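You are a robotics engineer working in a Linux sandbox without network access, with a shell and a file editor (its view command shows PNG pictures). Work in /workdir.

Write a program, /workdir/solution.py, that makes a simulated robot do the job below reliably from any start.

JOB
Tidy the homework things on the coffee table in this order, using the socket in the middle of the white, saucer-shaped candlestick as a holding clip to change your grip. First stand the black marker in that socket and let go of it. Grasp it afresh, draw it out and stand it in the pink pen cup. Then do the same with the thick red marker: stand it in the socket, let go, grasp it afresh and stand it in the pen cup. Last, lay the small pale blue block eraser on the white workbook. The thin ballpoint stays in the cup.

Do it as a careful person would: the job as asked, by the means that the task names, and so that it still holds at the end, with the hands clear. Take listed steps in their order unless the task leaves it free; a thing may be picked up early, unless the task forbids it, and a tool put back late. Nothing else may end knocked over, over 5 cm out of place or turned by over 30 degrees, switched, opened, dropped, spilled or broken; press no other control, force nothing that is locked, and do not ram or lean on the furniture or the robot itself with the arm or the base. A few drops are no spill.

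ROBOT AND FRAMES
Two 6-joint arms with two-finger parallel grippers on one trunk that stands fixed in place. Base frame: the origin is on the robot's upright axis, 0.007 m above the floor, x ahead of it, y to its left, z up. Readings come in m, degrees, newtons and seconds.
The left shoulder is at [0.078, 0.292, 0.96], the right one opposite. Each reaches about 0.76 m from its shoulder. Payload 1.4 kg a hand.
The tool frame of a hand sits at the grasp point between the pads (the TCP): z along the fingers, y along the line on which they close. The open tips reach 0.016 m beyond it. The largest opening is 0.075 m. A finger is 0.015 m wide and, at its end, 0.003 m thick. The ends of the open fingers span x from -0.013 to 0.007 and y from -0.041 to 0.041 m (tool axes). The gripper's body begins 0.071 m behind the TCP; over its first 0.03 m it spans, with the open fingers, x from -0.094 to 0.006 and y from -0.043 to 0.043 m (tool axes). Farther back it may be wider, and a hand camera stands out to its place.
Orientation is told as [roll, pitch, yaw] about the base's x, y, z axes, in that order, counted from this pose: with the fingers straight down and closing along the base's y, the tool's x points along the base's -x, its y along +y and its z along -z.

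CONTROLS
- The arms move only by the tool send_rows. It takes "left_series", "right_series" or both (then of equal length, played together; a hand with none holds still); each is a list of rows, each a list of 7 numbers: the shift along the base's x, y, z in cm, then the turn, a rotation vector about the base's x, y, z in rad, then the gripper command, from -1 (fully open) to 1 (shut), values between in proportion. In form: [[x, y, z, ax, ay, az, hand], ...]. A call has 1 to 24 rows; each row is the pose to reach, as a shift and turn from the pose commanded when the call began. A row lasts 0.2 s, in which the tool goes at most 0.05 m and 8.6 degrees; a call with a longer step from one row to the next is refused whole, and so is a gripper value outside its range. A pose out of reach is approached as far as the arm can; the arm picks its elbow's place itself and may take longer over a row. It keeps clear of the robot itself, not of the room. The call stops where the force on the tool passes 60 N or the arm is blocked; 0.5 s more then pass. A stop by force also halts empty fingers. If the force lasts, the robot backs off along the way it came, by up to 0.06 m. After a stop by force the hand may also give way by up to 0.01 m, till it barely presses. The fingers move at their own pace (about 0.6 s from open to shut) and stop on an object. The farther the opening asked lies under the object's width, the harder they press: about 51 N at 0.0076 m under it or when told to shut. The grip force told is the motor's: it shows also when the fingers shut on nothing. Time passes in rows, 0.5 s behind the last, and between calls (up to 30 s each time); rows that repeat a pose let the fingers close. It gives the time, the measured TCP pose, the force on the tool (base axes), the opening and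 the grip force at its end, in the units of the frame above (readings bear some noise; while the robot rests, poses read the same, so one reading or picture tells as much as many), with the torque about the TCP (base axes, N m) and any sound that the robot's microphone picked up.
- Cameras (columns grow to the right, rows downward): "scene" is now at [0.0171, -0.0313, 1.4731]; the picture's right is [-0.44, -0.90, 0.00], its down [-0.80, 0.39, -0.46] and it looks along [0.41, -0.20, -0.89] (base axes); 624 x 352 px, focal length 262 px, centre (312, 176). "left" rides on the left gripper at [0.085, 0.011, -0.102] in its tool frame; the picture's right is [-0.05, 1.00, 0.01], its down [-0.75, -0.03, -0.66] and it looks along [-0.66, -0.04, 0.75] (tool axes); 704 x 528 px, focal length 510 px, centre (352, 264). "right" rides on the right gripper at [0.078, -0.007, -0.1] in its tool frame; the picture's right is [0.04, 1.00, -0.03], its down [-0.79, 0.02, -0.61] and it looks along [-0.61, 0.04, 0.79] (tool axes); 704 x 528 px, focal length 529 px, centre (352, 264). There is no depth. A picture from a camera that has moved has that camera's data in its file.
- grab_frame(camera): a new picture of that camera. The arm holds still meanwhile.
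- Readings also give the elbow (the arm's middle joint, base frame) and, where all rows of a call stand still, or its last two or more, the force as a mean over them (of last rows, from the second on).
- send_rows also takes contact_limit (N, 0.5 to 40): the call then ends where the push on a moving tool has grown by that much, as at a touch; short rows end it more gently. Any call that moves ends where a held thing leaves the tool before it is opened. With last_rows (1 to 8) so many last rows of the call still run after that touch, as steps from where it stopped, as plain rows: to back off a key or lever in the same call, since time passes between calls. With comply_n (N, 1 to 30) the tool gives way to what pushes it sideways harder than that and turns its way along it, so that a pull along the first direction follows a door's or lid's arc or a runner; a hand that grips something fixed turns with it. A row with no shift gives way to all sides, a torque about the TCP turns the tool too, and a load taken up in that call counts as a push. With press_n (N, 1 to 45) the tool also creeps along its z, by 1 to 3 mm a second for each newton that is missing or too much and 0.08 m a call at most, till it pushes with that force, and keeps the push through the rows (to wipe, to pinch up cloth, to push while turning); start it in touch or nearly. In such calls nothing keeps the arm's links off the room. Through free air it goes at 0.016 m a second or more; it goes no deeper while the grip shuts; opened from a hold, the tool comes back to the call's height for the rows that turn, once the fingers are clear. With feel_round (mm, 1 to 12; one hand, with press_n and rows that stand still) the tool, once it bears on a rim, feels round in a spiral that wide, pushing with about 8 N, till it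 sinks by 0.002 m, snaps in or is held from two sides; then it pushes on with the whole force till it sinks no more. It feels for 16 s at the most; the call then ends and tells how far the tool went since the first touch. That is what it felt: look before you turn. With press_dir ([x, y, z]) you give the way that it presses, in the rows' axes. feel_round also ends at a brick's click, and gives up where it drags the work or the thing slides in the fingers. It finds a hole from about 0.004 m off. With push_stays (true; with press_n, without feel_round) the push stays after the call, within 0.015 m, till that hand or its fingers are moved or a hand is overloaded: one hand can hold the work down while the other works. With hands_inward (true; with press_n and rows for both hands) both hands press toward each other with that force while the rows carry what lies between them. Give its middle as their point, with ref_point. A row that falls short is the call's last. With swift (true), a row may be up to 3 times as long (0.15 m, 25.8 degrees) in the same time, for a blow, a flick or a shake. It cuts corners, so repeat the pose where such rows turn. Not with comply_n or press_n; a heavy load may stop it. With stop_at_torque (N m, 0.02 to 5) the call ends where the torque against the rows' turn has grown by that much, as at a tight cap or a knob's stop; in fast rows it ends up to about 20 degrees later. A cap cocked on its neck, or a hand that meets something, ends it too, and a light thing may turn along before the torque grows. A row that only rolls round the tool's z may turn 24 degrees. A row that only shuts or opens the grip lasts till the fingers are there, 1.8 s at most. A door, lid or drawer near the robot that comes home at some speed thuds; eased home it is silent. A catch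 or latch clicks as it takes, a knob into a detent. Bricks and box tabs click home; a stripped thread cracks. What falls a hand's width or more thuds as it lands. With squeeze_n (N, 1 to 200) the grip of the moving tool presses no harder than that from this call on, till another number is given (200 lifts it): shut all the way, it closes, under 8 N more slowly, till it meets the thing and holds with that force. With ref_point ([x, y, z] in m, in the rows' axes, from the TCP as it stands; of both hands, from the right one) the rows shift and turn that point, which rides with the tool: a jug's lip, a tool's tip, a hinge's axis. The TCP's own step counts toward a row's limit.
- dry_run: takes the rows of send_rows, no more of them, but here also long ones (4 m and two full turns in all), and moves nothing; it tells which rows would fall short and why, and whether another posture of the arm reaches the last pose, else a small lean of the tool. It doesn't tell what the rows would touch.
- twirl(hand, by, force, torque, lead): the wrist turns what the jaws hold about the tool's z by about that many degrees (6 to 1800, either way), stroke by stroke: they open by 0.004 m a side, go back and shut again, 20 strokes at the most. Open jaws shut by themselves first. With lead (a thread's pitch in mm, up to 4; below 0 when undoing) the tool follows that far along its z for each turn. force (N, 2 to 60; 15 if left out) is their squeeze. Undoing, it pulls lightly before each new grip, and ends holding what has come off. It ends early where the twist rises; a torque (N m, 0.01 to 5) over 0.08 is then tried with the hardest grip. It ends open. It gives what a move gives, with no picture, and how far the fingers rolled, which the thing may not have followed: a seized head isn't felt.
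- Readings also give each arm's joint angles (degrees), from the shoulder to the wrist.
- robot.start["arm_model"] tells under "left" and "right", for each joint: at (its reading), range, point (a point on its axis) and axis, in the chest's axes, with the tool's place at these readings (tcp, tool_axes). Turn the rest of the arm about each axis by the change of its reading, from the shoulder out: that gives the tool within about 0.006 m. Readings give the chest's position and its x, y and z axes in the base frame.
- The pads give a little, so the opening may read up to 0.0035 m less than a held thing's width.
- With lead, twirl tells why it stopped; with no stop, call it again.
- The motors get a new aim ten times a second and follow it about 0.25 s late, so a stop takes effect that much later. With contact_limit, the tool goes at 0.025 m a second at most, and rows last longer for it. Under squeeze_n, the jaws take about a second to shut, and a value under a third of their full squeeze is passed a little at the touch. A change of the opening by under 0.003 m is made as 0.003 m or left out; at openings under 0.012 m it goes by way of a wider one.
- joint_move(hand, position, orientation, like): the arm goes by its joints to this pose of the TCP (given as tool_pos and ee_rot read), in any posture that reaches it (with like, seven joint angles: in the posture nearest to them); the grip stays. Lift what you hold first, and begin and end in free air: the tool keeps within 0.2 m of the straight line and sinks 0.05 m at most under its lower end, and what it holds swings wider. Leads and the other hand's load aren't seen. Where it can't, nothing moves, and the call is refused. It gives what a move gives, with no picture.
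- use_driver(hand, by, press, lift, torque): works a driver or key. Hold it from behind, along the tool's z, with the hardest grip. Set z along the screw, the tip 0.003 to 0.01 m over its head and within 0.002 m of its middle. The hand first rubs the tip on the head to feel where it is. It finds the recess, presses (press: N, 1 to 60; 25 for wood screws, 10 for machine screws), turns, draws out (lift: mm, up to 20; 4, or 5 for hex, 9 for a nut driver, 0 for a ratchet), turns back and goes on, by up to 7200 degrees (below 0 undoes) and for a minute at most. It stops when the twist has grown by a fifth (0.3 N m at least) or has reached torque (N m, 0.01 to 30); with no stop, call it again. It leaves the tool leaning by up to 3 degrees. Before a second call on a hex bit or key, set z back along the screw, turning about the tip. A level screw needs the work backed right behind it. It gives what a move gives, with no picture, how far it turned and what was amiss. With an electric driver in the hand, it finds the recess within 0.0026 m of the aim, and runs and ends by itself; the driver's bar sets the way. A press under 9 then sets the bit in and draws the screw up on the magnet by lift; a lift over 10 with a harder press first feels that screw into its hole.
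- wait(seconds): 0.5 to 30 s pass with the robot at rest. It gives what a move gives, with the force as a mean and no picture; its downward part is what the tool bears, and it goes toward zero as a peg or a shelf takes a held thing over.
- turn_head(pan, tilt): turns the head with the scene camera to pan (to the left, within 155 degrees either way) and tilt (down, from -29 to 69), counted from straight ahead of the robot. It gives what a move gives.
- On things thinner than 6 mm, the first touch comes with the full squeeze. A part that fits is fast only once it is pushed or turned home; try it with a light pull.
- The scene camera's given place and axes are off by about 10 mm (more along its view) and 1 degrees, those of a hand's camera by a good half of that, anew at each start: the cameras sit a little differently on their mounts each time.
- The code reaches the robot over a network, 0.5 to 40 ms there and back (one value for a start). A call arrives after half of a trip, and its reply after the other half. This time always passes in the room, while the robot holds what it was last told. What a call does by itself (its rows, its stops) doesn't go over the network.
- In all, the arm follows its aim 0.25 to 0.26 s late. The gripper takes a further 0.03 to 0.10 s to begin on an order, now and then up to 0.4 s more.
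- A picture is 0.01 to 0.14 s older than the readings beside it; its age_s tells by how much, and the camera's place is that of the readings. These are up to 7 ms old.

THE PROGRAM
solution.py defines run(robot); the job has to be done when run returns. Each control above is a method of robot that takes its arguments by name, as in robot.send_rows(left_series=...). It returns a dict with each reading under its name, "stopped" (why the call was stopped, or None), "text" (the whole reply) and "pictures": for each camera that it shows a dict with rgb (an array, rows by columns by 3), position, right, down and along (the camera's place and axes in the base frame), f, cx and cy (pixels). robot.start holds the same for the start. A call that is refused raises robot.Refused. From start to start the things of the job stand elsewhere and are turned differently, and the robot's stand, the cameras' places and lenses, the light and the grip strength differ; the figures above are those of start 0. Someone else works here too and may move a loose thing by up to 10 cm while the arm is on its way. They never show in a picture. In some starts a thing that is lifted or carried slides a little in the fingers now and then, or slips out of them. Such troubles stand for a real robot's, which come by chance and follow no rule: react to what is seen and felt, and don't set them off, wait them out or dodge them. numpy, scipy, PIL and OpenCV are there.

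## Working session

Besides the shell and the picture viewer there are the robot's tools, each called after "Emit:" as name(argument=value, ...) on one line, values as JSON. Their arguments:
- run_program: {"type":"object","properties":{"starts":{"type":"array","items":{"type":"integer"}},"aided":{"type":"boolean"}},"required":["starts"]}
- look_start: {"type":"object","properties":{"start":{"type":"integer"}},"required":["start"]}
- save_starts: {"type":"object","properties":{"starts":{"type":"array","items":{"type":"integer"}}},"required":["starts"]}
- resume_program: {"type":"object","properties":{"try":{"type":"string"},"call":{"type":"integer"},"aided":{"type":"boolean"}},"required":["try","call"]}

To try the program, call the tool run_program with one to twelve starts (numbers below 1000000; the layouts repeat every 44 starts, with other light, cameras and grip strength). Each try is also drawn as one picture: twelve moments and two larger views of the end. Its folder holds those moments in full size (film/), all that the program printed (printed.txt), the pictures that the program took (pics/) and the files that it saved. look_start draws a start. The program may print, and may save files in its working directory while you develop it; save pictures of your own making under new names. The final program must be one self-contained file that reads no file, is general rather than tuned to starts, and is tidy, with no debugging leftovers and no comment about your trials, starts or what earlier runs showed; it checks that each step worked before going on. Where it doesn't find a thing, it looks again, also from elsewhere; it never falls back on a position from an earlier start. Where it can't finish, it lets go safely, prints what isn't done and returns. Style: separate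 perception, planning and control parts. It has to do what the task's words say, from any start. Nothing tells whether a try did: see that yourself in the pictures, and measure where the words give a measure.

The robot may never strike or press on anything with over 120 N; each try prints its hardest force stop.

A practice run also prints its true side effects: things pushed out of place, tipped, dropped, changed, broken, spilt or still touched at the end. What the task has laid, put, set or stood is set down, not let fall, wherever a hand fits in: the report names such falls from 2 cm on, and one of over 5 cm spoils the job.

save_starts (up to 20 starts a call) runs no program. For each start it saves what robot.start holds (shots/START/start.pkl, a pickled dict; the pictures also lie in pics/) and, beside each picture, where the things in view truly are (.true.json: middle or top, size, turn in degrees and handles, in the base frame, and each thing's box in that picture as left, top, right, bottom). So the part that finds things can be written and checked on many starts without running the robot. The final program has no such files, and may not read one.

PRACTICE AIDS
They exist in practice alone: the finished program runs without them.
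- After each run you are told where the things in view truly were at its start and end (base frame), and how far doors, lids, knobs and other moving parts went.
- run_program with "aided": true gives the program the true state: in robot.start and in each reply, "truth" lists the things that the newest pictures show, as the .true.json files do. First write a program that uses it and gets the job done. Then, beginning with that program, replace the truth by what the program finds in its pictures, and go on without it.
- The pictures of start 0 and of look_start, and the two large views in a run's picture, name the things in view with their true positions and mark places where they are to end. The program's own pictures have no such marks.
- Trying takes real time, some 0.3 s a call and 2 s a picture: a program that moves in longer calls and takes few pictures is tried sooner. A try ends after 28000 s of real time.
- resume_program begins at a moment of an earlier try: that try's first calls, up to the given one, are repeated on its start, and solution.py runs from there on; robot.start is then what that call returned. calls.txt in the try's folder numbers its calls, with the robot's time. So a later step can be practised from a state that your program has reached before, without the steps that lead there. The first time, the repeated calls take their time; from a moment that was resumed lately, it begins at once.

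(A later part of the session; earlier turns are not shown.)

```bash
cd /workdir/dev; cat parts/p2b_pens.py parts/p3_world.py
```

```text
# ======================================================================================
# Perception, 3: pens. They are glossy and mirror their surroundings, so they are known by
# their edges alone, whichever side is lighter: both flanks, both ends and the cap's groove.
# ======================================================================================

def pen_edges(body, view):
    """How clearly the picture shows each piece of the flanks, and each of the three marks."""
    pose = inverse(view.camera()) @ body.pose(view)
    middle, along = origin(pose), axis(pose, 2)
    front = unit(times(dot(middle, along), along) - middle)
    facing = frame(np.stack([front, np.cross(along, front), along], -1), middle)[..., None, :, :]
    way = unit(view.pixels(middle + 0.001 * along) - view.pixels(middle))[..., None, None, :]
    marks = body.kind.marks
    hidden_face = marks[:, :1, 2] * (dot(middle, along)[..., None, None] + marks[:, :1, 2]) > 0
    marks = np.where((hidden_face | [[False], [True], [False]])[..., None], marks, marks * [-1, 1, 1])

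    def clearness(groups, normal, play):
        points = place(facing, groups)
        pixels = view.pixels(points)
        shown = view.shows(pixels)
        share = (shown / np.maximum(shown.sum(-1, keepdims=True), 5)).astype(np.float32)[..., None, :]
        play = np.clip(0.00045 * view.focal / points[..., 2:].mean(-2, keepdims=True), play, 2.2)
        best = 0
        for step, weight in ((-play, 0.75), (0, 1), (play, 0.75)):
            slopes = [share @ sample(s, pixels + step * normal) for s in view.colour_slopes()]
            slope = np.stack(slopes, -1)[..., 0, :, :]
            across, aslant = norm(dot(slope, normal)), norm(dot(slope, normal[..., ::-1] * [1, -1]))
            best = np.maximum(best, weight * (across - aslant))
        return np.where(shown.mean(-1) > 0.35, saturate(best / 1.5), np.nan)

    return clearness(body.kind.flanks, way[..., ::-1] * [1, -1], 0.9), clearness(marks, way, 1.5)


def pen_likeness(body, views):
    """From 0 to 1, how much the pictures look like the pen at its present pose."""
    logs = [np.log(0.12 + np.nan_to_num(clear, nan=0.25)).mean(-1)
            for view in views for clear in pen_edges(body, view)]
    return np.exp(np.mean(logs, 0)) - 0.12


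def climb(body, views, *searches):
    """Move a pen to where it looks most alike; a search maps its errors' indices to (span, step)."""
    for search in searches:
        offsets = [[0.0]] * 6
        for index, (span, step) in search.items():
            offsets[index] = np.arange(-span, span + step / 2, step)
        trials = body.error.value + np.stack(grid(*offsets), -1)
        body.error.value = trials
        likeness = pen_likeness(body, views)
        best = (likeness - 0.02 * np.log1p(norm(trials / body.error.sigma) ** 2)).argmax()
        body.error.value, body.score = trials[best], likeness[best]
    return body


def most_alike(bodies, least):
    return max([body for body in bodies if body.score > least], key=lambda body: body.score, default=None)


# A pen's errors: shifts along its x (down, as it lies), y (aside) and z, and turns about x and y.
SINK, ASIDE, SLIDE, VEER, PITCH = range(5)
ACROSS = {ASIDE: (0.009, 0.0006), VEER: (3 * DEG, 0.5 * DEG)}
ACROSS_FINELY = {ASIDE: (0.0015, 0.00025), VEER: (1.25 * DEG, 0.25 * DEG)}
LENGTHWISE = {SLIDE: (0.09, 0.001)}
SHIFT_FINELY = {SINK: (0.002, 0.001), ASIDE: (0.001, 0.0005), SLIDE: (0.004, 0.0005)}
PITCH_FINELY = {SINK: (0.003, 0.0005), PITCH: (2 * DEG, 0.25 * DEG)}
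IN_THE_FINGERS = {PITCH: (16 * DEG, 0.4 * DEG), SLIDE: (0.05, 0.0008)}


def measure_held(load, views):
    """How a pen sits in the fingers, and how clearly each of its marks shows at best."""
    views = [copy.copy(view) for view in views]
    for view in views:
        view.hide_hand(margin=0)
        for edge in view.known_edges:
            cv2.polylines(view.free, [edge.round().astype(np.int32)], True, 0, 7)
    held = climb(Held(load.kind, load.local()), views,
                 ACROSS_FINELY, IN_THE_FINGERS, ACROSS_FINELY, PITCH_FINELY, SHIFT_FINELY)
    return held, np.max([np.nan_to_num(pen_edges(held, view)[1]) for view in views], 0)


# ======================================================================================
# Perception, 4: where the things are
# ======================================================================================

UNSURE_LIFTS = (-0.05, -0.025, 0.0, 0.025, 0.05)


def pen_ends(pose, pen):
    """The plain end and the cap end."""
    return place(pose, np.outer([-0.5, 0.5], pen.length * Z))


def footing(body):
    """The level frame under a resting thing."""
    pose = body.pose() @ inverse(body.kind.rest)
    return shift(origin(pose)) @ turn(np.arctan2(pose[1, 0], pose[0, 0]) * Z)


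class World:
    """The things' places and the cameras' errors, adjusted together over all sightings."""

    def __init__(self):
        self.table = Table()
        self.things = {}
        self.sightings = []
        self.supported, self.last_place = [], {}
        self.scene_mount = Unknown(0.01, 0.01, 0.015, *[1 * DEG] * 3)

    def resting(self, kind, position, yaw, play, lift=0.0):
        """A thing that rests on the table; play is how far its height may seem off."""
        guess = shift(position * LEVEL + lift * Z) @ turn(yaw * Z) @ kind.rest
        if isinstance(kind, Pen):
            return Body(kind, self.table, guess, [play, 0.03, 0.03, 0.2, 0.7 * DEG, 0])
        turns = len(kind.yaws) > 1
        return Body(kind, self.table, guess, [0.03, 0.03, play, 3 * play, 3 * play, 0.2 * turns])

    def detect(self, view, kind, centre, radius, lifts=(0.0,), least=0.45):
        """Search the table round a point for a resting thing, in one picture."""
        play = 0.02 if lifts is UNSURE_LIFTS else 0.005
        guesses = []
        for lift in lifts:
            guesses += sweep(view, lambda at, yaw: self.resting(kind, at, yaw, play, lift),
                             centre, radius, 5 if len(lifts) == 1 else 2)
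        return best_fit(guesses, [view], least)

    def detect_pen(self, view, pen, centre, radius, least=0.48):
        """Search the table round a point for a lying marker, in one picture."""
        guesses = sweep(view, lambda at, yaw: self.resting(pen, at, yaw, 0.003), centre, radius, 10)
        found = []
        for base in map(footing, guesses + [self.things[pen]] if pen in self.things else guesses):
            for flip in (0, np.pi):
                body = self.resting(pen, origin(base), turn_of(base)[2] + flip, 0.003)
                found.append(climb(body, [view], ACROSS_FINELY, LENGTHWISE, ACROSS, LENGTHWISE,
                                   ACROSS_FINELY, SHIFT_FINELY))
        found = [body for body in found if Outline(body, view).has_its_colour()]
        self.debug = found
        return most_alike(found, least)

    def track_pen(self, view, pen):
        """Refine a marker's place sideways from a picture of a part of it; tells whether it is there."""
        known = self.things[pen]
        body = Body(pen, known.carrier, known.local(), [0.002, 0.002, 0.003, DEG, DEG, 0])
        towards = place(inverse(body.pose()), origin(view.camera())[None])[0]
        if known.carrier is not self.table:
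            body.guess = body.guess @ turn(np.arctan2(towards[1], towards[0]) * Z)
        climb(body, [view], ACROSS, {SLIDE: (0.012, 0.0006)}, ACROSS_FINELY)
        flanks, marks = pen_edges(body, view)
        body.error.value[SLIDE] = 0
        there = np.nansum(flanks) > 0.45 * max(2, np.isfinite(flanks).sum()) and not np.all(marks < 0.25)
        if there and Outline(body, view).has_its_colour():
            self.things[pen] = body
        return self.things[pen] is body

    def detect_socket(self, view, known, radius):
        """Find the candlestick near a known place by its hole, where little else of it shows."""
        found = Body(CANDLESTICK, self.table, known.local(), [radius / 2, radius / 2, 0, 0, 0, 0])
        parts = [found, Body(SOCKET, found, np.eye(4), np.zeros(6))]
        outlines = [Outline(part, view) for part in parts]
        offsets = np.linspace(-radius, radius, 41)
        found.error.value = np.stack(grid(offsets, offsets, 0, 0, 0, 0), -1)
        support = sum(weight * outline.support(3).mean(-1) for weight, outline in zip((2, 1), outlines))
        found.error.value = found.error.value[support.argmax()]
        fit(parts, [view], [found.error], reaches=(3, 2, 2))
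        rim, hole = (Outline(part, view) for part in parts)
        view.known_edges.append(hole.pixels)
        rim_agrees = rim.visible.sum() < 6 or rim.support()[rim.visible].mean() > 0.35
        return found if rim.score() > 0.5 or rim_agrees and hole.score() > 0.35 else None

    def put(self, kind, base, lift=0.0):
        """Believe from now on that a thing rests at this footing, whatever was sighted before."""
        self.things[kind] = self.resting(kind, origin(base), turn_of(base)[2], 0.001, lift)
        for pen in self.pens_in(kind):
            pen.carrier = self.things[kind]

    def sighted(self, found, view, same_within=0.01):
        """Take in a detection; gives how far the thing is from where it was believed to be."""
        kind, known = found.kind, self.things.get(found.kind)
        gap = ground_gap(found, known) if known else np.inf
        self.last_place[kind] = found.position()
        if isinstance(kind, Pen):
            self.things[kind] = found
            return gap
        if gap > same_within:
            self.put(kind, footing(found))
        elif len(kind.yaws) > 1 and dot(axis(footing(found), 0), axis(footing(known), 0)) < 0:
            found = reverse(found)
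        outline, = fit([found], [view], [found.error], reaches=(2.5, 2))
        outline.body = self.things[kind]
        outline.weights *= 1.0 if kind is CANDLESTICK else 0.4
        self.sightings.append(outline)
        return gap

    def refine(self):
        """Adjust everything to all sightings, and drop those that don't agree with the rest."""
        while self.sightings:
            unknowns = list(dict.fromkeys(u for s in self.sightings for u in s.unknowns()))
            adjust(self.sightings, unknowns, tolerance=1000, rounds=3)
            errors = [np.average(s.misfit() ** 2, weights=s.weights + 1e-9) for s in self.sightings]
            if max(errors) < 2.5 ** 2:
                return
            del self.sightings[np.argmax(errors)]

    def standing(self, pen, holder, foot, lean, cap_up):
        """A pen that stands in a holder, with its lower end at foot (holder's axes)."""
        guess = shift(foot + lean * pen.length / 2) @ swing(Z, lean) @ turn(np.pi * X * (not cap_up))
        sigma = [0.004, 0.004, 0.0015, 2.5 * DEG, 2.5 * DEG, 0]
        return Body(pen, self.things[holder], guess, sigma)

    def detect_standing(self, views, pen, holder, cap_up=True, least=0.42):
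        """Find how a pen leans in the socket or in the cup."""
        if holder is CANDLESTICK:
            leans = np.stack(grid(*[np.arange(-0.34, 0.341, 0.007)] * 2, 0), -1)
            leans = leans[norm(leans) < 0.34]
            feet, leans = SOCKET_FLOOR * Z - 0.013 * leans, unit(Z + leans)
        else:
            out, foot_way, way = grid([0.4, 1], np.arange(0, 360, 30) * DEG, np.arange(0, 360, 1.2) * DEG)
            feet = times(out * (CUP_FLOOR_RADIUS - pen.radius), heading(foot_way)) + CUP_FLOOR * Z
            leans = unit((CUP_TOP_RADIUS - pen.radius) * heading(way) + CUP_TOP * Z - feet)
        likeness = pen_likeness(self.standing(pen, holder, feet, leans, cap_up), views)
        found = []
        for _ in range(6):
            best = likeness.argmax()
            found.append(climb(self.standing(pen, holder, feet[best], leans[best], cap_up), views,
                               *[PITCH_FINELY, ACROSS_FINELY, SHIFT_FINELY] * 2))
            likeness[norm(leans - leans[best]) < 0.04] = 0
        self.debug = found
        return most_alike(found, least)

    def holder_of(self, kind):
        return getattr(getattr(self.things.get(kind), 'carrier', None), 'kind', None)

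    def pens_in(self, holder):
        return [body for kind, body in self.things.items() if self.holder_of(kind) is holder]

    def capsules(self, without=()):
        """The things as obstacles: (one end, other end, radius)."""
        found = []
        for kind, body in self.things.items():
            pose = body.pose()
            if kind in without:
                continue
            if isinstance(kind, Pen):
                found.append((*pen_ends(pose, kind), kind.radius))
            elif kind is CUP:
                found.append((*place(pose, np.outer([0.03, 0.1], Z)), 0.046))
                if BALLPOINT not in self.things:
                    found.append((*place(pose, np.outer([0.13, 0.13], Z)), 0.068))
            elif kind is CANDLESTICK:
                found.append((*place(pose, np.outer([-0.05, -0.05], Z)), 0.09))
            elif kind is ERASER:
                found.append((*place(pose, np.outer([-0.022, 0.022], X) + 0.013 * Z), 0.018))
            else:
                for y in np.linspace(-0.093, 0.093, 7):
                    found.append((*place(pose, np.outer([-0.138, 0.138], X) + y * Y), 0.017))
        return found


def reverse(body):
    """The same resting thing, turned end for end."""
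    rest = body.kind.rest
    guess = body.local() @ inverse(rest) @ turn(np.pi * Z) @ rest
    return Body(body.kind, body.carrier, guess, body.error.sigma)


def ground_gap(a, b):
    """How far apart two estimates of a resting thing are; along a pen it counts less."""
    change = inverse(footing(b)) @ footing(a)
    weights = [0.4, 1, 0] if isinstance(a.kind, Pen) else LEVEL
    return norm(origin(change) * weights) + 0.3 * a.kind.extent().max() * abs(change[1, 0])
```

```bash
cd /workdir/dev; cat parts/p4_plan.py
```

```text
# ======================================================================================
# Planning, 1: free space, routes and viewpoints
# ======================================================================================

RANDOM = np.random.default_rng(0)
FINGERS_DOWN = turn(np.pi * Y)
FINGERTIP = np.array([0.005, 0.0, 0.0155])
ENOUGH = 0.012  # clearance or reach margin beyond which a plan gets no better

# The hand as balls (x, y, z, radius) in mm; a finger's y counts from its pad. Fingertips and
# loads are meant to touch things, so their balls are smaller by ENOUGH.
FINGER_BALLS = np.array([(2, 1.5, 13, -10), (0, 3, -2, -8), (-16, 3, -2, -8), (0, 6, -22, 4),
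                         (-34, 5, -24, 5), (-2, 11, -48, 13), (-32, 9, -50, 13), (-60, 6, -48, 12),
                         (-85, 6, -60, 13), (-4, 13, -72, 14), (-45, 10, -72, 14)]) / 1000
BODY_BALLS = np.array([(x, y, -88, 24) for x in (-76, -44, -12) for y in (-25, 25)]
                      + [(-44, 0, z, 43) for z in (-115, -155, -190)] + [(40, 0, -115, 18)]) / 1000


class Space:
    """The room that one arm has, with its present load and a given opening."""

    def __init__(self, arm, world, opening=None, without=(), loaded=True):
        self.side, self.floor = arm.side, world.table.height()
        self.capsules = world.capsules(without) + [(0 * Z, 0.85 * Z, 0.09)]
        self.capsules.append((*(np.outer([-0.4, 0.4], Y) + [STAND_EDGE_X - 0.03, 0, STAND_Z]), 0.013))
        other = [origin(f) for f in arm_frames(arm.other.side, arm.other.joints())]
        self.capsules += [(a, b, 0.065) for a, b in zip(other, other[1:])]
        finger = FINGER_BALLS + [0, (arm.opening if opening is None else opening) / 2, 0, 0]
        balls = [finger, finger * [1, -1, 1, 1], BODY_BALLS, np.r_[origin(arm.mount()), 0.022]]
        load = arm.load
        self.leeway = 0.07 if load else 0.4
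        if load and loaded:
            extent = load.kind.extent()
            spine = np.outer(np.linspace(-0.5, 0.5, 15), np.eye(3)[extent.argmax()] * np.ptp(extent))
            middle = (load.kind.corners.min(0) + load.kind.corners.max(0)) / 2
            balls.append(np.c_[place(load.local(), spine + middle), np.full(15, extent.min() / 2 - ENOUGH)])
        self.balls = np.vstack(balls)

    def clearance(self, q):
        elbow, wrist, _, tool = arm_frames(self.side, q)
        forearm = np.linspace(origin(elbow), origin(wrist), 5, axis=-2)
        centres = np.concatenate([place(tool, self.balls[:, :3]), forearm], -2)
        distance = centres[..., 2] - self.floor
        for a, b, radius in self.capsules:
            distance = np.minimum(distance, segment_distance(centres, a, b) - radius)
        return (distance - np.r_[self.balls[:, 3], [0.04] * 5]).min(-1)

    def ease(self, *stages, enough=ENOUGH):
        """For stacks of tool poses: the least of reach margin and clearance over the stages."""
        joints = [joints_for(self.side, poses) for poses in stages]
        ease = np.min([np.minimum(reach_margin(self.side, q) * 2, enough) for q in joints], 0)
        for q in joints:
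            open_ = ease > -0.001
            if open_.any():
                ease[open_] = np.minimum(ease[open_], self.clearance(q[open_]))
        return ease

    def route(self, start, goal):
        """Joint waypoints of a short way that keeps well clear, and its least clearance."""
        best = np.linspace(start, goal, 4)
        for count, spread in ((1, 0), (120, 1.0), (60, 0.4), (60, 0.2)):
            paths = np.repeat(best[None], count, 0)
            if spread == 1.0:
                paths[1:, 1:3] = start + times(RANDOM.uniform([0, 0.6], [0.4, 1], (count - 1, 2)), goal - start)
                paths[1:, 1:3] += times(RANDOM.uniform(0, 1, (count - 1, 2)), np.array([0, -35, 25, 10, 0, 0]) * DEG)
            noise = RANDOM.normal(0, np.array([5, 7, 9, 9, 6, 6]) * DEG, (count - 1, 2, 6))
            paths[1:, 1:3] += spread * noise * RANDOM.uniform(0.1, 1, (count - 1, 1, 1))
            q = np.linspace(paths[:, :-1], paths[:, 1:], 10, axis=2).reshape(count, -1, 6)
            steps = norm(np.gradient(q, axis=1) * [0.5, 0.5, 0.4, 0.25, 0.2, 0.12])
            clearance = self.clearance(q)
            tight = np.maximum(0.055 - clearance, 0) / 0.02
            strained = np.maximum(0.004 - reach_margin(self.side, q), 0) / 0.002
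            hand = origin(tool_pose(self.side, q))
            astray = np.maximum(segment_distance(hand, hand[0, 0], hand[0, -1]) - self.leeway, 0) / 0.03
            cost = (steps * (1 + tight ** 4 + strained ** 2 + astray ** 2)).sum(1)
            best, least = paths[cost.argmin()], clearance[cost.argmin()].min()
            if count == 1 and cost[0] < 1.1 * steps.sum():
                break
        return best[1:], least


def viewpoints(arm, world, points, distances, tilts, count=5000):
    """Reachable joint poses whose picture would show the points.

    Gives the joints, the camera poses and the share of the points in plain view.
    """
    view = arm.blank_view()
    roomy = cv2.erode(view.free, np.ones((25, 25)), borderValue=0)
    middle = (points.min(0) + points.max(0)) / 2
    lean = times(np.tan(RANDOM.uniform(*tilts, count) * DEG), heading(RANDOM.uniform(0, 7, count)))
    ray = unit(lean - Z)
    aim = view.rays(view.centre + RANDOM.uniform([-110, -190], [110, 10], (count, 2)))
    cameras = (shift(middle - times(RANDOM.uniform(*distances, count), ray)) @ swing(-Z, ray) @ FINGERS_DOWN
               @ turn(times(RANDOM.uniform(-np.pi, np.pi, count), Z)) @ swing(aim, Z))
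    tools = cameras @ inverse(arm.mount())
    usable = Space(arm, world).ease(tools, enough=0.05) > 0.03
    cameras, tools = cameras[usable], tools[usable]
    if not len(tools):
        raise Setback('no viewpoint is in reach')
    shown = sample(roomy, view.pixels(place(inverse(cameras), points)), cv2.INTER_NEAREST) > 0
    if CUP in world.things:
        cup = world.things[CUP].position()
        sight = np.linspace(points[None], origin(cameras)[:, None], 12)
        behind = (segment_distance(sight, cup + 0.03 * Z, cup + 0.1 * Z) < 0.05).any(0)
        shown &= ~behind | (norm((points - cup) * LEVEL) < 0.07) & (points[:, 2] > cup[2] + 0.04)
    return joints_for(arm.side, tools), cameras, shown.mean(-1)


def outskirts(body):
    """Points on and just round a resting thing: what a good picture of it shows."""
    base = footing(body)
    corners = place(inverse(base), body.corners())
    low, high = corners.min(0) - 0.015 * LEVEL, corners.max(0) + 0.015 * LEVEL
    return place(base, np.stack(grid(*[np.linspace(*ends) for ends in zip(low, high, (4, 3, 2))]), -1))


def plan_view(arm, world, points, distances=(0.22, 0.42), tilts=(0, 35), unlike=None):
    """Joints for a near, steep view of the points; from another side than the view `unlike`."""
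    q, cameras, shown = viewpoints(arm, world, points, distances, tilts)
    offset = origin(cameras) - points.mean(0)
    merit = 6 * shown - 3 * norm(offset) + 3 * unit(offset)[:, 2] - 0.12 * norm(q - arm.joints())
    if unlike is not None:
        merit += 4 * np.minimum(norm(unit(offset) - unit(origin(unlike.camera()) - points.mean(0))), 0.3)
    return q[merit.argmax()]


def plan_calibration(arm, world, count):
    """Views of the candlestick and the cup from postures that differ as much as possible."""
    points = np.vstack([world.things[CANDLESTICK].corners()[::2], world.things[CUP].corners()[::8]])
    q, _, shown = viewpoints(arm, world, points, (0.25, 0.48), (0, 42), count=12000)
    q = q[shown >= min(0.9, np.quantile(shown, 0.7))]
    chosen = [q[norm(q - arm.joints()).argmin()]]
    while len(chosen) < count:
        gaps = norm((q[:, None] - chosen) * [1.5, 1.5, 1.2, 1, 1, 0.45]).min(1)
        chosen.append(q[gaps.argmax()])
    tours = np.array([[chosen[0], *rest] for rest in itertools.permutations(chosen[1:])])
    return tours[abs(np.diff(tours, axis=1)).max(-1).sum(1).argmin()]


def parked(side):
    return np.array([SIDES[side] * 48, 22, 108, 38, 0, 0]) * DEG


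# ======================================================================================
# Planning, 2: grips and places
# ======================================================================================

class Grips:
    """Tool poses in a thing's frame, how much each is disliked, and each one's ease later on."""

    def __init__(self, poses, dislike):
        self.poses, self.dislike = poses, dislike
        self.later = {side: np.full(len(poses), ENOUGH) for side in SIDES}


def pen_grip(height, slant, pad):
    """The tool's pose on a pen that rises along z from the origin; slant 0 is from above."""
    return shift(times(height, Z)) @ turn(times(np.pi - slant, Y)) @ turn(np.pi * Z) @ shift(-pad)


def lying_grips(pen, end, height, slant, bank):
    """Grips on a lying pen, in its footing; height counts from the plain (1) or cap end (-1)."""
    pad = FINGERTIP - pen.radius * (times(np.cos(slant), X) + times(np.sin(slant), Z))
    upright = pen_grip(height, slant, pad)
    lying = turn(times((1 - end) * np.pi / 2, Z)) @ pen.rest @ shift(-pen.length / 2 * Z)
    return lying @ turn(times(bank, Z)) @ upright, upright


def socket_stances(world):
    """Poses for the lower end of a pen in the socket, and how much each is disliked."""
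    leans = np.vstack([0 * X] + [tilt * DEG * heading(np.arange(6) * 60 * DEG) for tilt in (3, 6)])
    lean, spin = grid(np.arange(len(leans)), np.arange(0, 360, 6) * DEG)
    floor = world.things[CANDLESTICK].position() + SOCKET_FLOOR * Z
    return shift(floor) @ turn(leans[lean]) @ turn(times(spin, Z)), 0.3 * norm(leans[lean]) ** 2


def socket_ease(space, tools):
    return space.ease(tools, shift(0.1 * Z) @ tools, shift(0.025 * Z) @ tools @ shift(-0.05 * Z))


def plan_socket_stance(arm, world):
    """How to stand the held marker in the socket, counted from the candlestick's middle."""
    stances, dislike = socket_stances(world)
    tools = stances @ arm.load.grip()
    ease = socket_ease(Space(arm, world, 0.06, loaded=False), tools)
    merit = ease - dislike - 0.0005 * abs(joints_for(arm.side, tools)[:, 5])
    return shift(-world.things[CANDLESTICK].position()) @ stances[merit.argmax()]


def grips_for_socket(arms, world, pen):
    """Grips on a lying marker from which the hand can turn it upright and see its lower end."""
    heights = np.arange(pen.length - 0.095, pen.length - 0.044, 0.01)
    slants = np.arange(50, 81, 6) * DEG
    end, bank, height, slant = grid([1, -1], np.array([-9, 0, 9]) * DEG, heights, slants)
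    poses, upright = lying_grips(pen, end, height, slant, bank)
    grips = Grips(poses, 0.003 * (end < 0) + 0.012 * abs(bank) + 0.03 * (slant - 63 * DEG) ** 2
                  + 0.04 * abs(height - heights[1]))
    stances, dislike = socket_stances(world)
    for side, arm in arms.items():
        space = Space(arm, world, 0.06, without=[pen])
        tools = stances @ upright[:len(heights) * len(slants), None]
        grips.later[side] = np.tile((socket_ease(space, tools) - dislike).max(1), 6)
    return grips


def grips_for_carrying(kind):
    """Grips from above on a lying marker or on the eraser."""
    if kind is ERASER:
        end, slant, bank = grid([0, np.pi], np.arange(-40, 41, 10) * DEG, np.array([-8, 0, 8]) * DEG)
        poses = (shift(0.007 * Z) @ turn(times(end, Z)) @ turn(times(bank, X)) @ turn(times(slant, Y))
                 @ FINGERS_DOWN @ shift([0.002, 0, -0.015]))
        return Grips(poses, 0.004 * abs(slant) + 0.02 * abs(bank))
    end, off, slant, bank = grid([1, -1], [-0.03, 0, 0.03], np.array([55, 70, 85, 100]) * DEG,
                                 np.array([-9, 0, 9]) * DEG)
    return Grips(lying_grips(kind, end, kind.length / 2 + off, slant, bank)[0],
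                 0.04 * abs(off) + 0.012 * abs(bank) + 0.002 * abs(slant - 75 * DEG))


def lowering_ease(space, tools):
    return space.ease(tools, shift(0.05 * Z) @ tools)


def workbook_spots(world):
    """Footings for the eraser well inside the workbook, and how much each is disliked."""
    x, y, yaw = grid(np.linspace(-0.09, 0.09, 7), np.linspace(-0.05, 0.05, 5), np.arange(0, 360, 20) * DEG)
    spots = shift(np.c_[x, y, 0 * x + WORKBOOK.extent()[2]]) @ turn(times(yaw, Z))
    return footing(world.things[WORKBOOK]) @ spots, 0.06 * np.hypot(x, 1.5 * y)


def grips_for_workbook(arms, world):
    grips = grips_for_carrying(ERASER)
    spots, dislike = workbook_spots(world)
    for side, arm in arms.items():
        space = Space(arm, world, 0.045, without=[ERASER, WORKBOOK])
        grips.later[side] = (lowering_ease(space, spots @ grips.poses[:, None]) - dislike).max(1)
    return grips


def plan_laying(arm, world, spots, dislike, without=()):
    """The best (merit, footing, grip) to lay the load down at one of these footings."""
    grips = [arm.load.kind.rest @ turn(roll * Z) @ inverse(arm.load.local()) for roll in (0, np.pi)]
    grip = min(grips, key=lambda grip: grip[2, 2])
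    ease = lowering_ease(Space(arm, world, arm.opening + 0.02, without, loaded=False), spots @ grip)
    merit = ease - dislike - 0.0005 * norm(joints_for(arm.side, spots @ grip) - arm.joints())
    return merit.max(), spots[merit.argmax()], grip


def pick_opening(world, kind):
    """Wide for tolerance, but narrow where the fingers must pass close to a neighbour."""
    if kind is ERASER:
        return 0.045
    middle = world.things[kind].position()
    gap = min(segment_distance(middle, a, b) - radius for a, b, radius in world.capsules([kind]))
    return float(np.clip(2 * gap - 0.014, 0.023, 0.036))


def pick_merits(arm, world, kind, footings, grips):
    """For each footing and grip, how good it is to pick the thing up so with this arm."""
    space = Space(arm, world, pick_opening(world, kind), without=[kind])
    later = grips.later[arm.side]
    merits = np.full((len(footings), len(later)), -1.0)
    if (later > 0).any():
        ease = lowering_ease(space, footings[:, None] @ grips.poses[later > 0])
        merits[:, later > 0] = np.minimum(ease, later[later > 0]) + 0.2 * (ease + later[later > 0] - 2 * ENOUGH)
    return merits - grips.dislike - 0.001 * (not arm.calibration.done)


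def plan_pick(arms, world, kind, grips):
    """The best (merit, arm, grip) for a thing as it lies."""
    here = footing(world.things[kind])[None]
    options = [(pick_merits(arm, world, kind, here, grips)[0], arm) for arm in arms.values()]
    merits, arm = max(options, key=lambda option: option[0].max())
    return merits.max(), arm, grips.poses[merits.argmax()]


def free_spots(world, kind, count):
    """Footings clear of the other things, between places where the table is known to bear."""
    hull = cv2.convexHull(np.array(world.supported, np.float32)[:, :2].copy())
    tries = RANDOM.uniform(hull.min((0, 1)), hull.max((0, 1)), (30 * count, 2))
    inside = np.array([cv2.pointPolygonTest(hull, tuple(p), True) for p in tries]) > 0.005
    centres = np.c_[tries[inside], np.full(inside.sum(), world.table.height())]
    spots = shift(centres) @ turn(times(RANDOM.uniform(-np.pi, np.pi, len(centres)), Z))
    spine = place(spots, np.outer(np.linspace(-0.5, 0.5, 11), kind.extent().max() * X) + 0.008 * Z)
    room = np.min([segment_distance(spine, a, b) - r for a, b, r in world.capsules([kind])], (0, 2))
    roomy = np.argsort(-np.minimum(room, 0.025), kind='stable')[:count]
    return spots[roomy], room[roomy]


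def plan_relay(arms, world, kind, grips):
    """The best (merit, arm, grip, footing) to lay a thing where the wanted grip is in reach."""
    spots, room = free_spots(world, kind, 900)
    onward = np.max([pick_merits(arm, world, kind, spots, grips).max(1) for arm in arms.values()], 0)
    onward = np.minimum(onward, room - 0.012) + 0.03 * np.minimum(room - 0.05, 0)
    carrying = grips_for_carrying(kind)
    options = []
    for arm in arms.values():
        merits = pick_merits(arm, world, kind, np.r_[footing(world.things[kind])[None], spots], carrying)
        stages = np.broadcast_arrays(merits[:1], merits[1:], onward[:, None])
        merits = 0.8 * np.min(stages, 0) + 0.2 * np.mean(stages, 0)
        spot, grip = np.unravel_index(merits.argmax(), merits.shape)
        options.append((merits.max(), arm, carrying.poses[grip], spots[spot]))
    return max(options, key=lambda option: option[0])


def cup_stances(world, pen, count=6):
    """Poses for a pen's lower end in the cup, clear of wall and other pens, and their dislike."""
    foot_way, foot_out, top_way, top_out = grid(np.arange(12) * 30 * DEG, [0.003, 0.007, 0.0105],
                                                np.arange(18) * 20 * DEG, [0.008, 0.016, 0.022])
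    foot = times(foot_out, heading(foot_way)) + CUP_FLOOR * Z
    lean = unit(times(top_out, heading(top_way)) + CUP_TOP * Z - foot)
    stances = shift(world.things[CUP].position() + foot) @ swing(Z, lean)
    spine = place(stances, np.outer(np.linspace(0.006, 0.23, 30), Z))
    room = np.minimum(CUP_FLOOR_RADIUS + 0.002 - foot_out, CUP_TOP_RADIUS - 0.002 - top_out) - pen.radius
    for other in world.pens_in(CUP):
        distance = segment_distance(spine, *pen_ends(other.pose(), other.kind)).min(1)
        room = np.minimum(room, distance - pen.radius - other.kind.radius)
    dislike = 0.01 * np.arccos(lean[:, 2]) - room
    best = [np.where(top_way == way, dislike, 1).argmin() for way in np.unique(top_way)]
    best = sorted(best, key=lambda i: dislike[i])[:count]
    stance, spin = grid(best, np.arange(0, 360, 12) * DEG)
    return stances[stance] @ turn(times(spin, Z)), 1.5 * (dislike[stance] - dislike.min())


CUP_HOVER = CUP_TOP + 0.025


def cup_ease(arm, world, pen, stances, grip):
    space = Space(arm, world, 0.035, without=[pen, CUP], loaded=False)
    return space.ease(stances @ shift(CUP_HOVER * Z) @ grip, stances @ grip)


def plan_cup_stance(arm, world):
    """How to stand the held marker in the cup, counted from the cup's middle."""
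    stances, dislike = cup_stances(world, arm.load.kind)
    ease = cup_ease(arm, world, arm.load.kind, stances, arm.load.grip())
    merit = ease - dislike - 0.0005 * norm(joints_for(arm.side, stances @ arm.load.grip()) - arm.joints())
    return shift(-world.things[CUP].position()) @ stances[merit.argmax()]


def lower_end(body):
    """The frame at a standing pen's lower end, with z up along the pen."""
    low, high = sorted(pen_ends(body.pose(), body.kind), key=lambda end: end[2])
    return shift(low) @ swing(Z, unit(high - low))


def plan_regrasp(arms, world, pen):
    """The best (merit, arm, grip) near the top of the pen in the socket, with the cup in mind."""
    slants = np.array([-55, -40, -25, -12, 0, 10, 20, 32, 44, 56, 66]) * DEG
    hides_end = np.exp(-((slants - 38 * DEG) / (14 * DEG)) ** 2) + 1.2 * (slants < 0)
    upright = pen_grip(pen.length - 0.026 + 0 * slants, slants, np.array([-0.004, 0, 0.004]))
    grips = turn(times(np.arange(0, 360, 10) * DEG, Z)) @ upright[:, None]
    foot = lower_end(world.things[pen])
    stances, dislike = cup_stances(world, pen)
    options = []
    for arm in arms.values():
        later = (cup_ease(arm, world, pen, stances, upright[:, None]) - dislike).max(1)[:, None]
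        space = Space(arm, world, 0.045, without=[pen])
        now = space.ease(foot @ grips, foot @ grips @ shift(-0.06 * Z), shift(origin(foot) + 0.06 * Z) @ grips)
        twist = norm(joints_for(arm.side, foot @ grips)[..., 4:])
        merits = (0.8 * np.minimum(now, later) + 0.1 * (now + later) - 0.0005 * twist
                  - (0.005 * hides_end + 0.001 * abs(slants - 10 * DEG))[:, None]
                  - 0.002 * (not arm.calibration.done))
        options.append((merits.max(), arm, grips.reshape(-1, 4, 4)[merits.argmax()]))
    return max(options, key=lambda option: option[0])
```

```bash
cd /workdir/dev; cat parts/p5_control.py; cat devtail.py
```

```text
# ======================================================================================
# Control
# ======================================================================================

class Setback(Exception):
    """A step did not go as planned; the job looks again and decides what to do."""


class Arm:
    """Moves one arm in true coordinates, allowing for its calibration and its joints' friction."""

    FRICTION_LAG = np.array([0.19, 0.72, 0.22, 0.25, 0.36, 0.26]) * DEG

    def __init__(self, robot, side):
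        self.robot, self.side, self.calibration = robot, side, Calibration(side)
        self.other = self.load = self.lost = None
        self.grip, self.lag = -1.0, np.zeros(6)
        self.note(robot.start)
        self.look(robot.start['pictures'].get(side))

    def note(self, reply):
        rotation = Rotation.from_euler('xyz', reply[self.side + '_ee_rot'], degrees=True)
        told = frame(rotation.as_matrix(), reply[self.side + '_tool_pos']) @ FINGERS_DOWN
        self.told_joints = joints_for(self.side, told)
        self.opening = reply[self.side + '_gripper_width']

    def joints(self):
        return self.told_joints + self.calibration.offset()

    def pose(self):
        return tool_pose(self.side, self.joints())

    def mount(self):
        return self.calibration.latest.mount()

    def look(self, picture=None):
        picture = picture or self.robot.grab_frame(camera=self.side)['pictures'][self.side]
        view = HandView(picture, self.calibration, self.told_joints, self.opening)
        self.calibration.latest = view
        return self.masked(view) if self.calibration.done else view

    def masked(self, view):
        view.hide_hand()
        if self.load:
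            view.hide(Outline(self.load, view).pixels, margin=3)
        return view

    def blank_view(self):
        """The latest view with only the hand, as it is now, masked: for planning the next."""
        view = copy.copy(self.calibration.latest)
        view.opening = self.opening
        return self.masked(view)

    def send(self, changes):
        """Play rows, each given as a shift and a rotation vector from where the call begins."""
        rows = [[*map(float, np.r_[100 * moved, turned]), self.grip] for moved, turned in changes]
        try:
            reply = self.robot.send_rows(**{self.side + '_series': rows})
        except self.robot.Refused as refusal:
            raise Setback(f'a move was refused: {refusal}') from refusal
        self.note(reply)
        if self.load and self.opening < 0.006:
            self.lost, self.load = (self.load.kind, origin(self.pose() @ self.load.local())), None
            raise Setback(f'the {self.lost[0].name} slipped out of the fingers')
        if reply['stopped']:
            raise Setback(f"the {self.side} arm stopped: {reply['stopped']}")

    def follow(self, waypoints, pace=1.0):
        """Go through joint waypoints; the command leads each joint by its friction lag."""
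        corners = np.vstack([self.joints(), waypoints]) - self.calibration.offset()
        fine = np.linspace(corners[:-1], corners[1:], 40, axis=1).reshape(-1, 6)
        poses = tool_pose(self.side, fine)
        steps = inverse(poses[:-1]) @ poses[1:]
        rows = np.r_[0, np.cumsum(np.maximum(norm(origin(steps)) / 0.033, norm(turn_of(steps)) / (6 * DEG)))]
        eased = np.interp(np.linspace(0, 1, int(rows[-1] / pace) + 3), [0, 0.2, 0.8, 1], [0, 0.13, 0.87, 1])
        path = np.transpose([np.interp(eased * rows[-1], rows, column) for column in fine.T])
        commands = [path[0] + self.lag]
        for before, q in zip(path, path[1:]):
            self.lag = np.clip(self.lag + 12 * (q - before), -self.FRICTION_LAG, self.FRICTION_LAG)
            commands.append(q + self.lag)
        poses = tool_pose(self.side, np.array(commands + commands[-1:]))
        for first in range(0, len(poses) - 1, 24):
            start, part = poses[first], poses[first + 1:first + 25]
            self.send(zip(origin(part) - origin(start), turn_of(part @ inverse(start))))

    def glide(self, goal, pace=0.5):
        """Go in a straight line."""
        start = self.pose()
        part = np.linspace(0, 1, 7)[1:]
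        poses = turn(times(part, turn_of(goal @ inverse(start)))) @ start
        poses[:, :3, 3] = origin(start) + times(part, origin(goal) - origin(start))
        self.follow(joints_for(self.side, poses), pace)

    def approach(self, goal, way, gaps):
        """Go to a pose by stops at these distances before it; no joint that bears weight reverses."""
        for gap in gaps:
            if dot(origin(goal) - origin(self.pose()), way) > gap + 0.001:
                self.glide(shift(-gap * way) @ goal)

    def descend_to(self, goal):
        """Come to a pose from above, as the arm does most exactly."""
        if joints_for(self.side, goal)[1] < self.joints()[1] + 0.7 * DEG:
            self.glide(shift(0.03 * Z) @ goal)
        self.approach(goal, -Z, [0.006])
        self.glide(goal)

    def inch(self, offset):
        """A short step that the joints' friction has already been taken up for."""
        start = tool_pose(self.side, self.told_joints)
        end = tool_pose(self.side, joints_for(self.side, shift(offset) @ self.pose()) - self.calibration.offset())
        moved, turned = origin(end) - origin(start), turn_of(end @ inverse(start))
        self.send([(moved / 2, turned / 2), (moved, turned)])

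    def touch_down(self, goal, beyond, way=-Z):
        """Go on till the tool or its load is borne; gives how far beyond the goal that was."""
        def depth():
            return dot(origin(self.pose()) - origin(goal), way)

        pressed = 0.0
        while depth() < beyond:
            before = depth()
            step = np.clip(0.3 * abs(before), 0.003, 0.009)
            astray = origin(self.pose()) - origin(goal) - before * way
            self.inch(step * way - np.clip(0.4 * astray, -0.001, 0.001))
            pressed = max(0.0, pressed + step - (depth() - before) - 0.0003)
            if pressed > 0.0017 + 0.45 * step:
                reached = depth()
                self.inch(-pressed * way)
                return min(reached, beyond)
        return np.inf

    def open(self, opening=FULLY_OPEN):
        self.load = None
        if abs(opening - self.opening) > 0.002 or self.grip == 1:
            self.grip = float(1 - 2 * opening / FULLY_OPEN)
            self.send([(0 * Z, 0 * Z)] * 3)

    def grasp(self, body):
        """Shut the fingers on a thing and note how it sits between them."""
        before, self.grip = self.opening, 1.0
        self.send([(0 * Z, 0 * Z)] * 4)
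        width = body.kind.extent()[1]
        if not width - 0.007 < self.opening < width + 0.006:
            self.open(before)
            raise Setback(f'the fingers did not shut on the {body.kind.name}')
        held = inverse(self.pose()) @ body.pose()
        if isinstance(body.kind, Pen):
            along = unit(axis(held, 2) * [1, 0, 1])
            held = frame(np.transpose([np.cross(Y, along), Y, along]), origin(held) * [1, 0, 1])
        self.load = Held(body.kind, held)


# ---- dev only
import pickle, time, traceback
LOG, TRACE = [], []
class Tap:
    def __init__(s, robot):
        s.r, s.start, s.Refused = robot, robot.start, robot.Refused
        s.log('start', {}, robot.start)
    def log(s, name, k, r):
        LOG.append((name, k, {**r, 'pictures': {c: {a: b for a, b in p.items() if a != 'rgb'} for c, p in r.get('pictures', {}).items()}}))
    def __getattr__(s, name):
        def call(**k):
            r = getattr(s.r, name)(**k); s.log(name, k, r); return r
        return call
def _short(a):
    if isinstance(a, Kind): return a.name
    if isinstance(a, Arm): return a.side
    if isinstance(a, Body): return '%s:%.2f' % (a.kind.name, getattr(a, 'score', -1))
    if isinstance(a, (float, np.floating)): return '%.4f' % a
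    if isinstance(a, (bool, np.bool_, str)) or a is None: return str(a)
    if isinstance(a, tuple): return ' '.join(filter(None, map(_short, a)))
    if isinstance(a, np.ndarray) and a.shape == (3,): return str(a.round(2))
    return ''
DEPTH = [0]
def _trace(owner, name):
    f = owner[name] if isinstance(owner, dict) else getattr(owner, name)
    def g(*a, **k):
        i = len(TRACE); TRACE.append('%3d %s%s(%s)' % (len(LOG) - 1, ' ' * DEPTH[0], name, _short(a))); DEPTH[0] += 1
        try:
            r = f(*a, **k); TRACE[i] += ' -> ' + _short(r) if r is not None or name.startswith('detect') else ''; return r
        except Setback as e:
            TRACE[i] += ' !! %s' % e; raise
        finally: DEPTH[0] -= 1
    owner.__setitem__(name, g) if isinstance(owner, dict) else setattr(owner, name, g)
for _o, _ns in ((Job, [n for n in vars(Job) if n[0] != '_' and n != 'run']), (Scout, 'survey check find find_standing locate glance'.split()), (World, [n for n in vars(World) if n[:5] in ('detec', 'track')]),
                (Arm, ['touch_down', 'grasp']), (globals(), ['plan_pick', 'plan_relay', 'plan_regrasp', 'measure_held'])):
    for _n in _ns: _trace(_o, _n)
_run = run
def run(robot):
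    try: _run(Tap(robot))
    except Exception: print(traceback.format_exc()[-700:])
    finally:
        pickle.dump(LOG, open('log.pkl', 'wb')); open('trace.txt', 'w').write('\n'.join(TRACE) + '\n')
```

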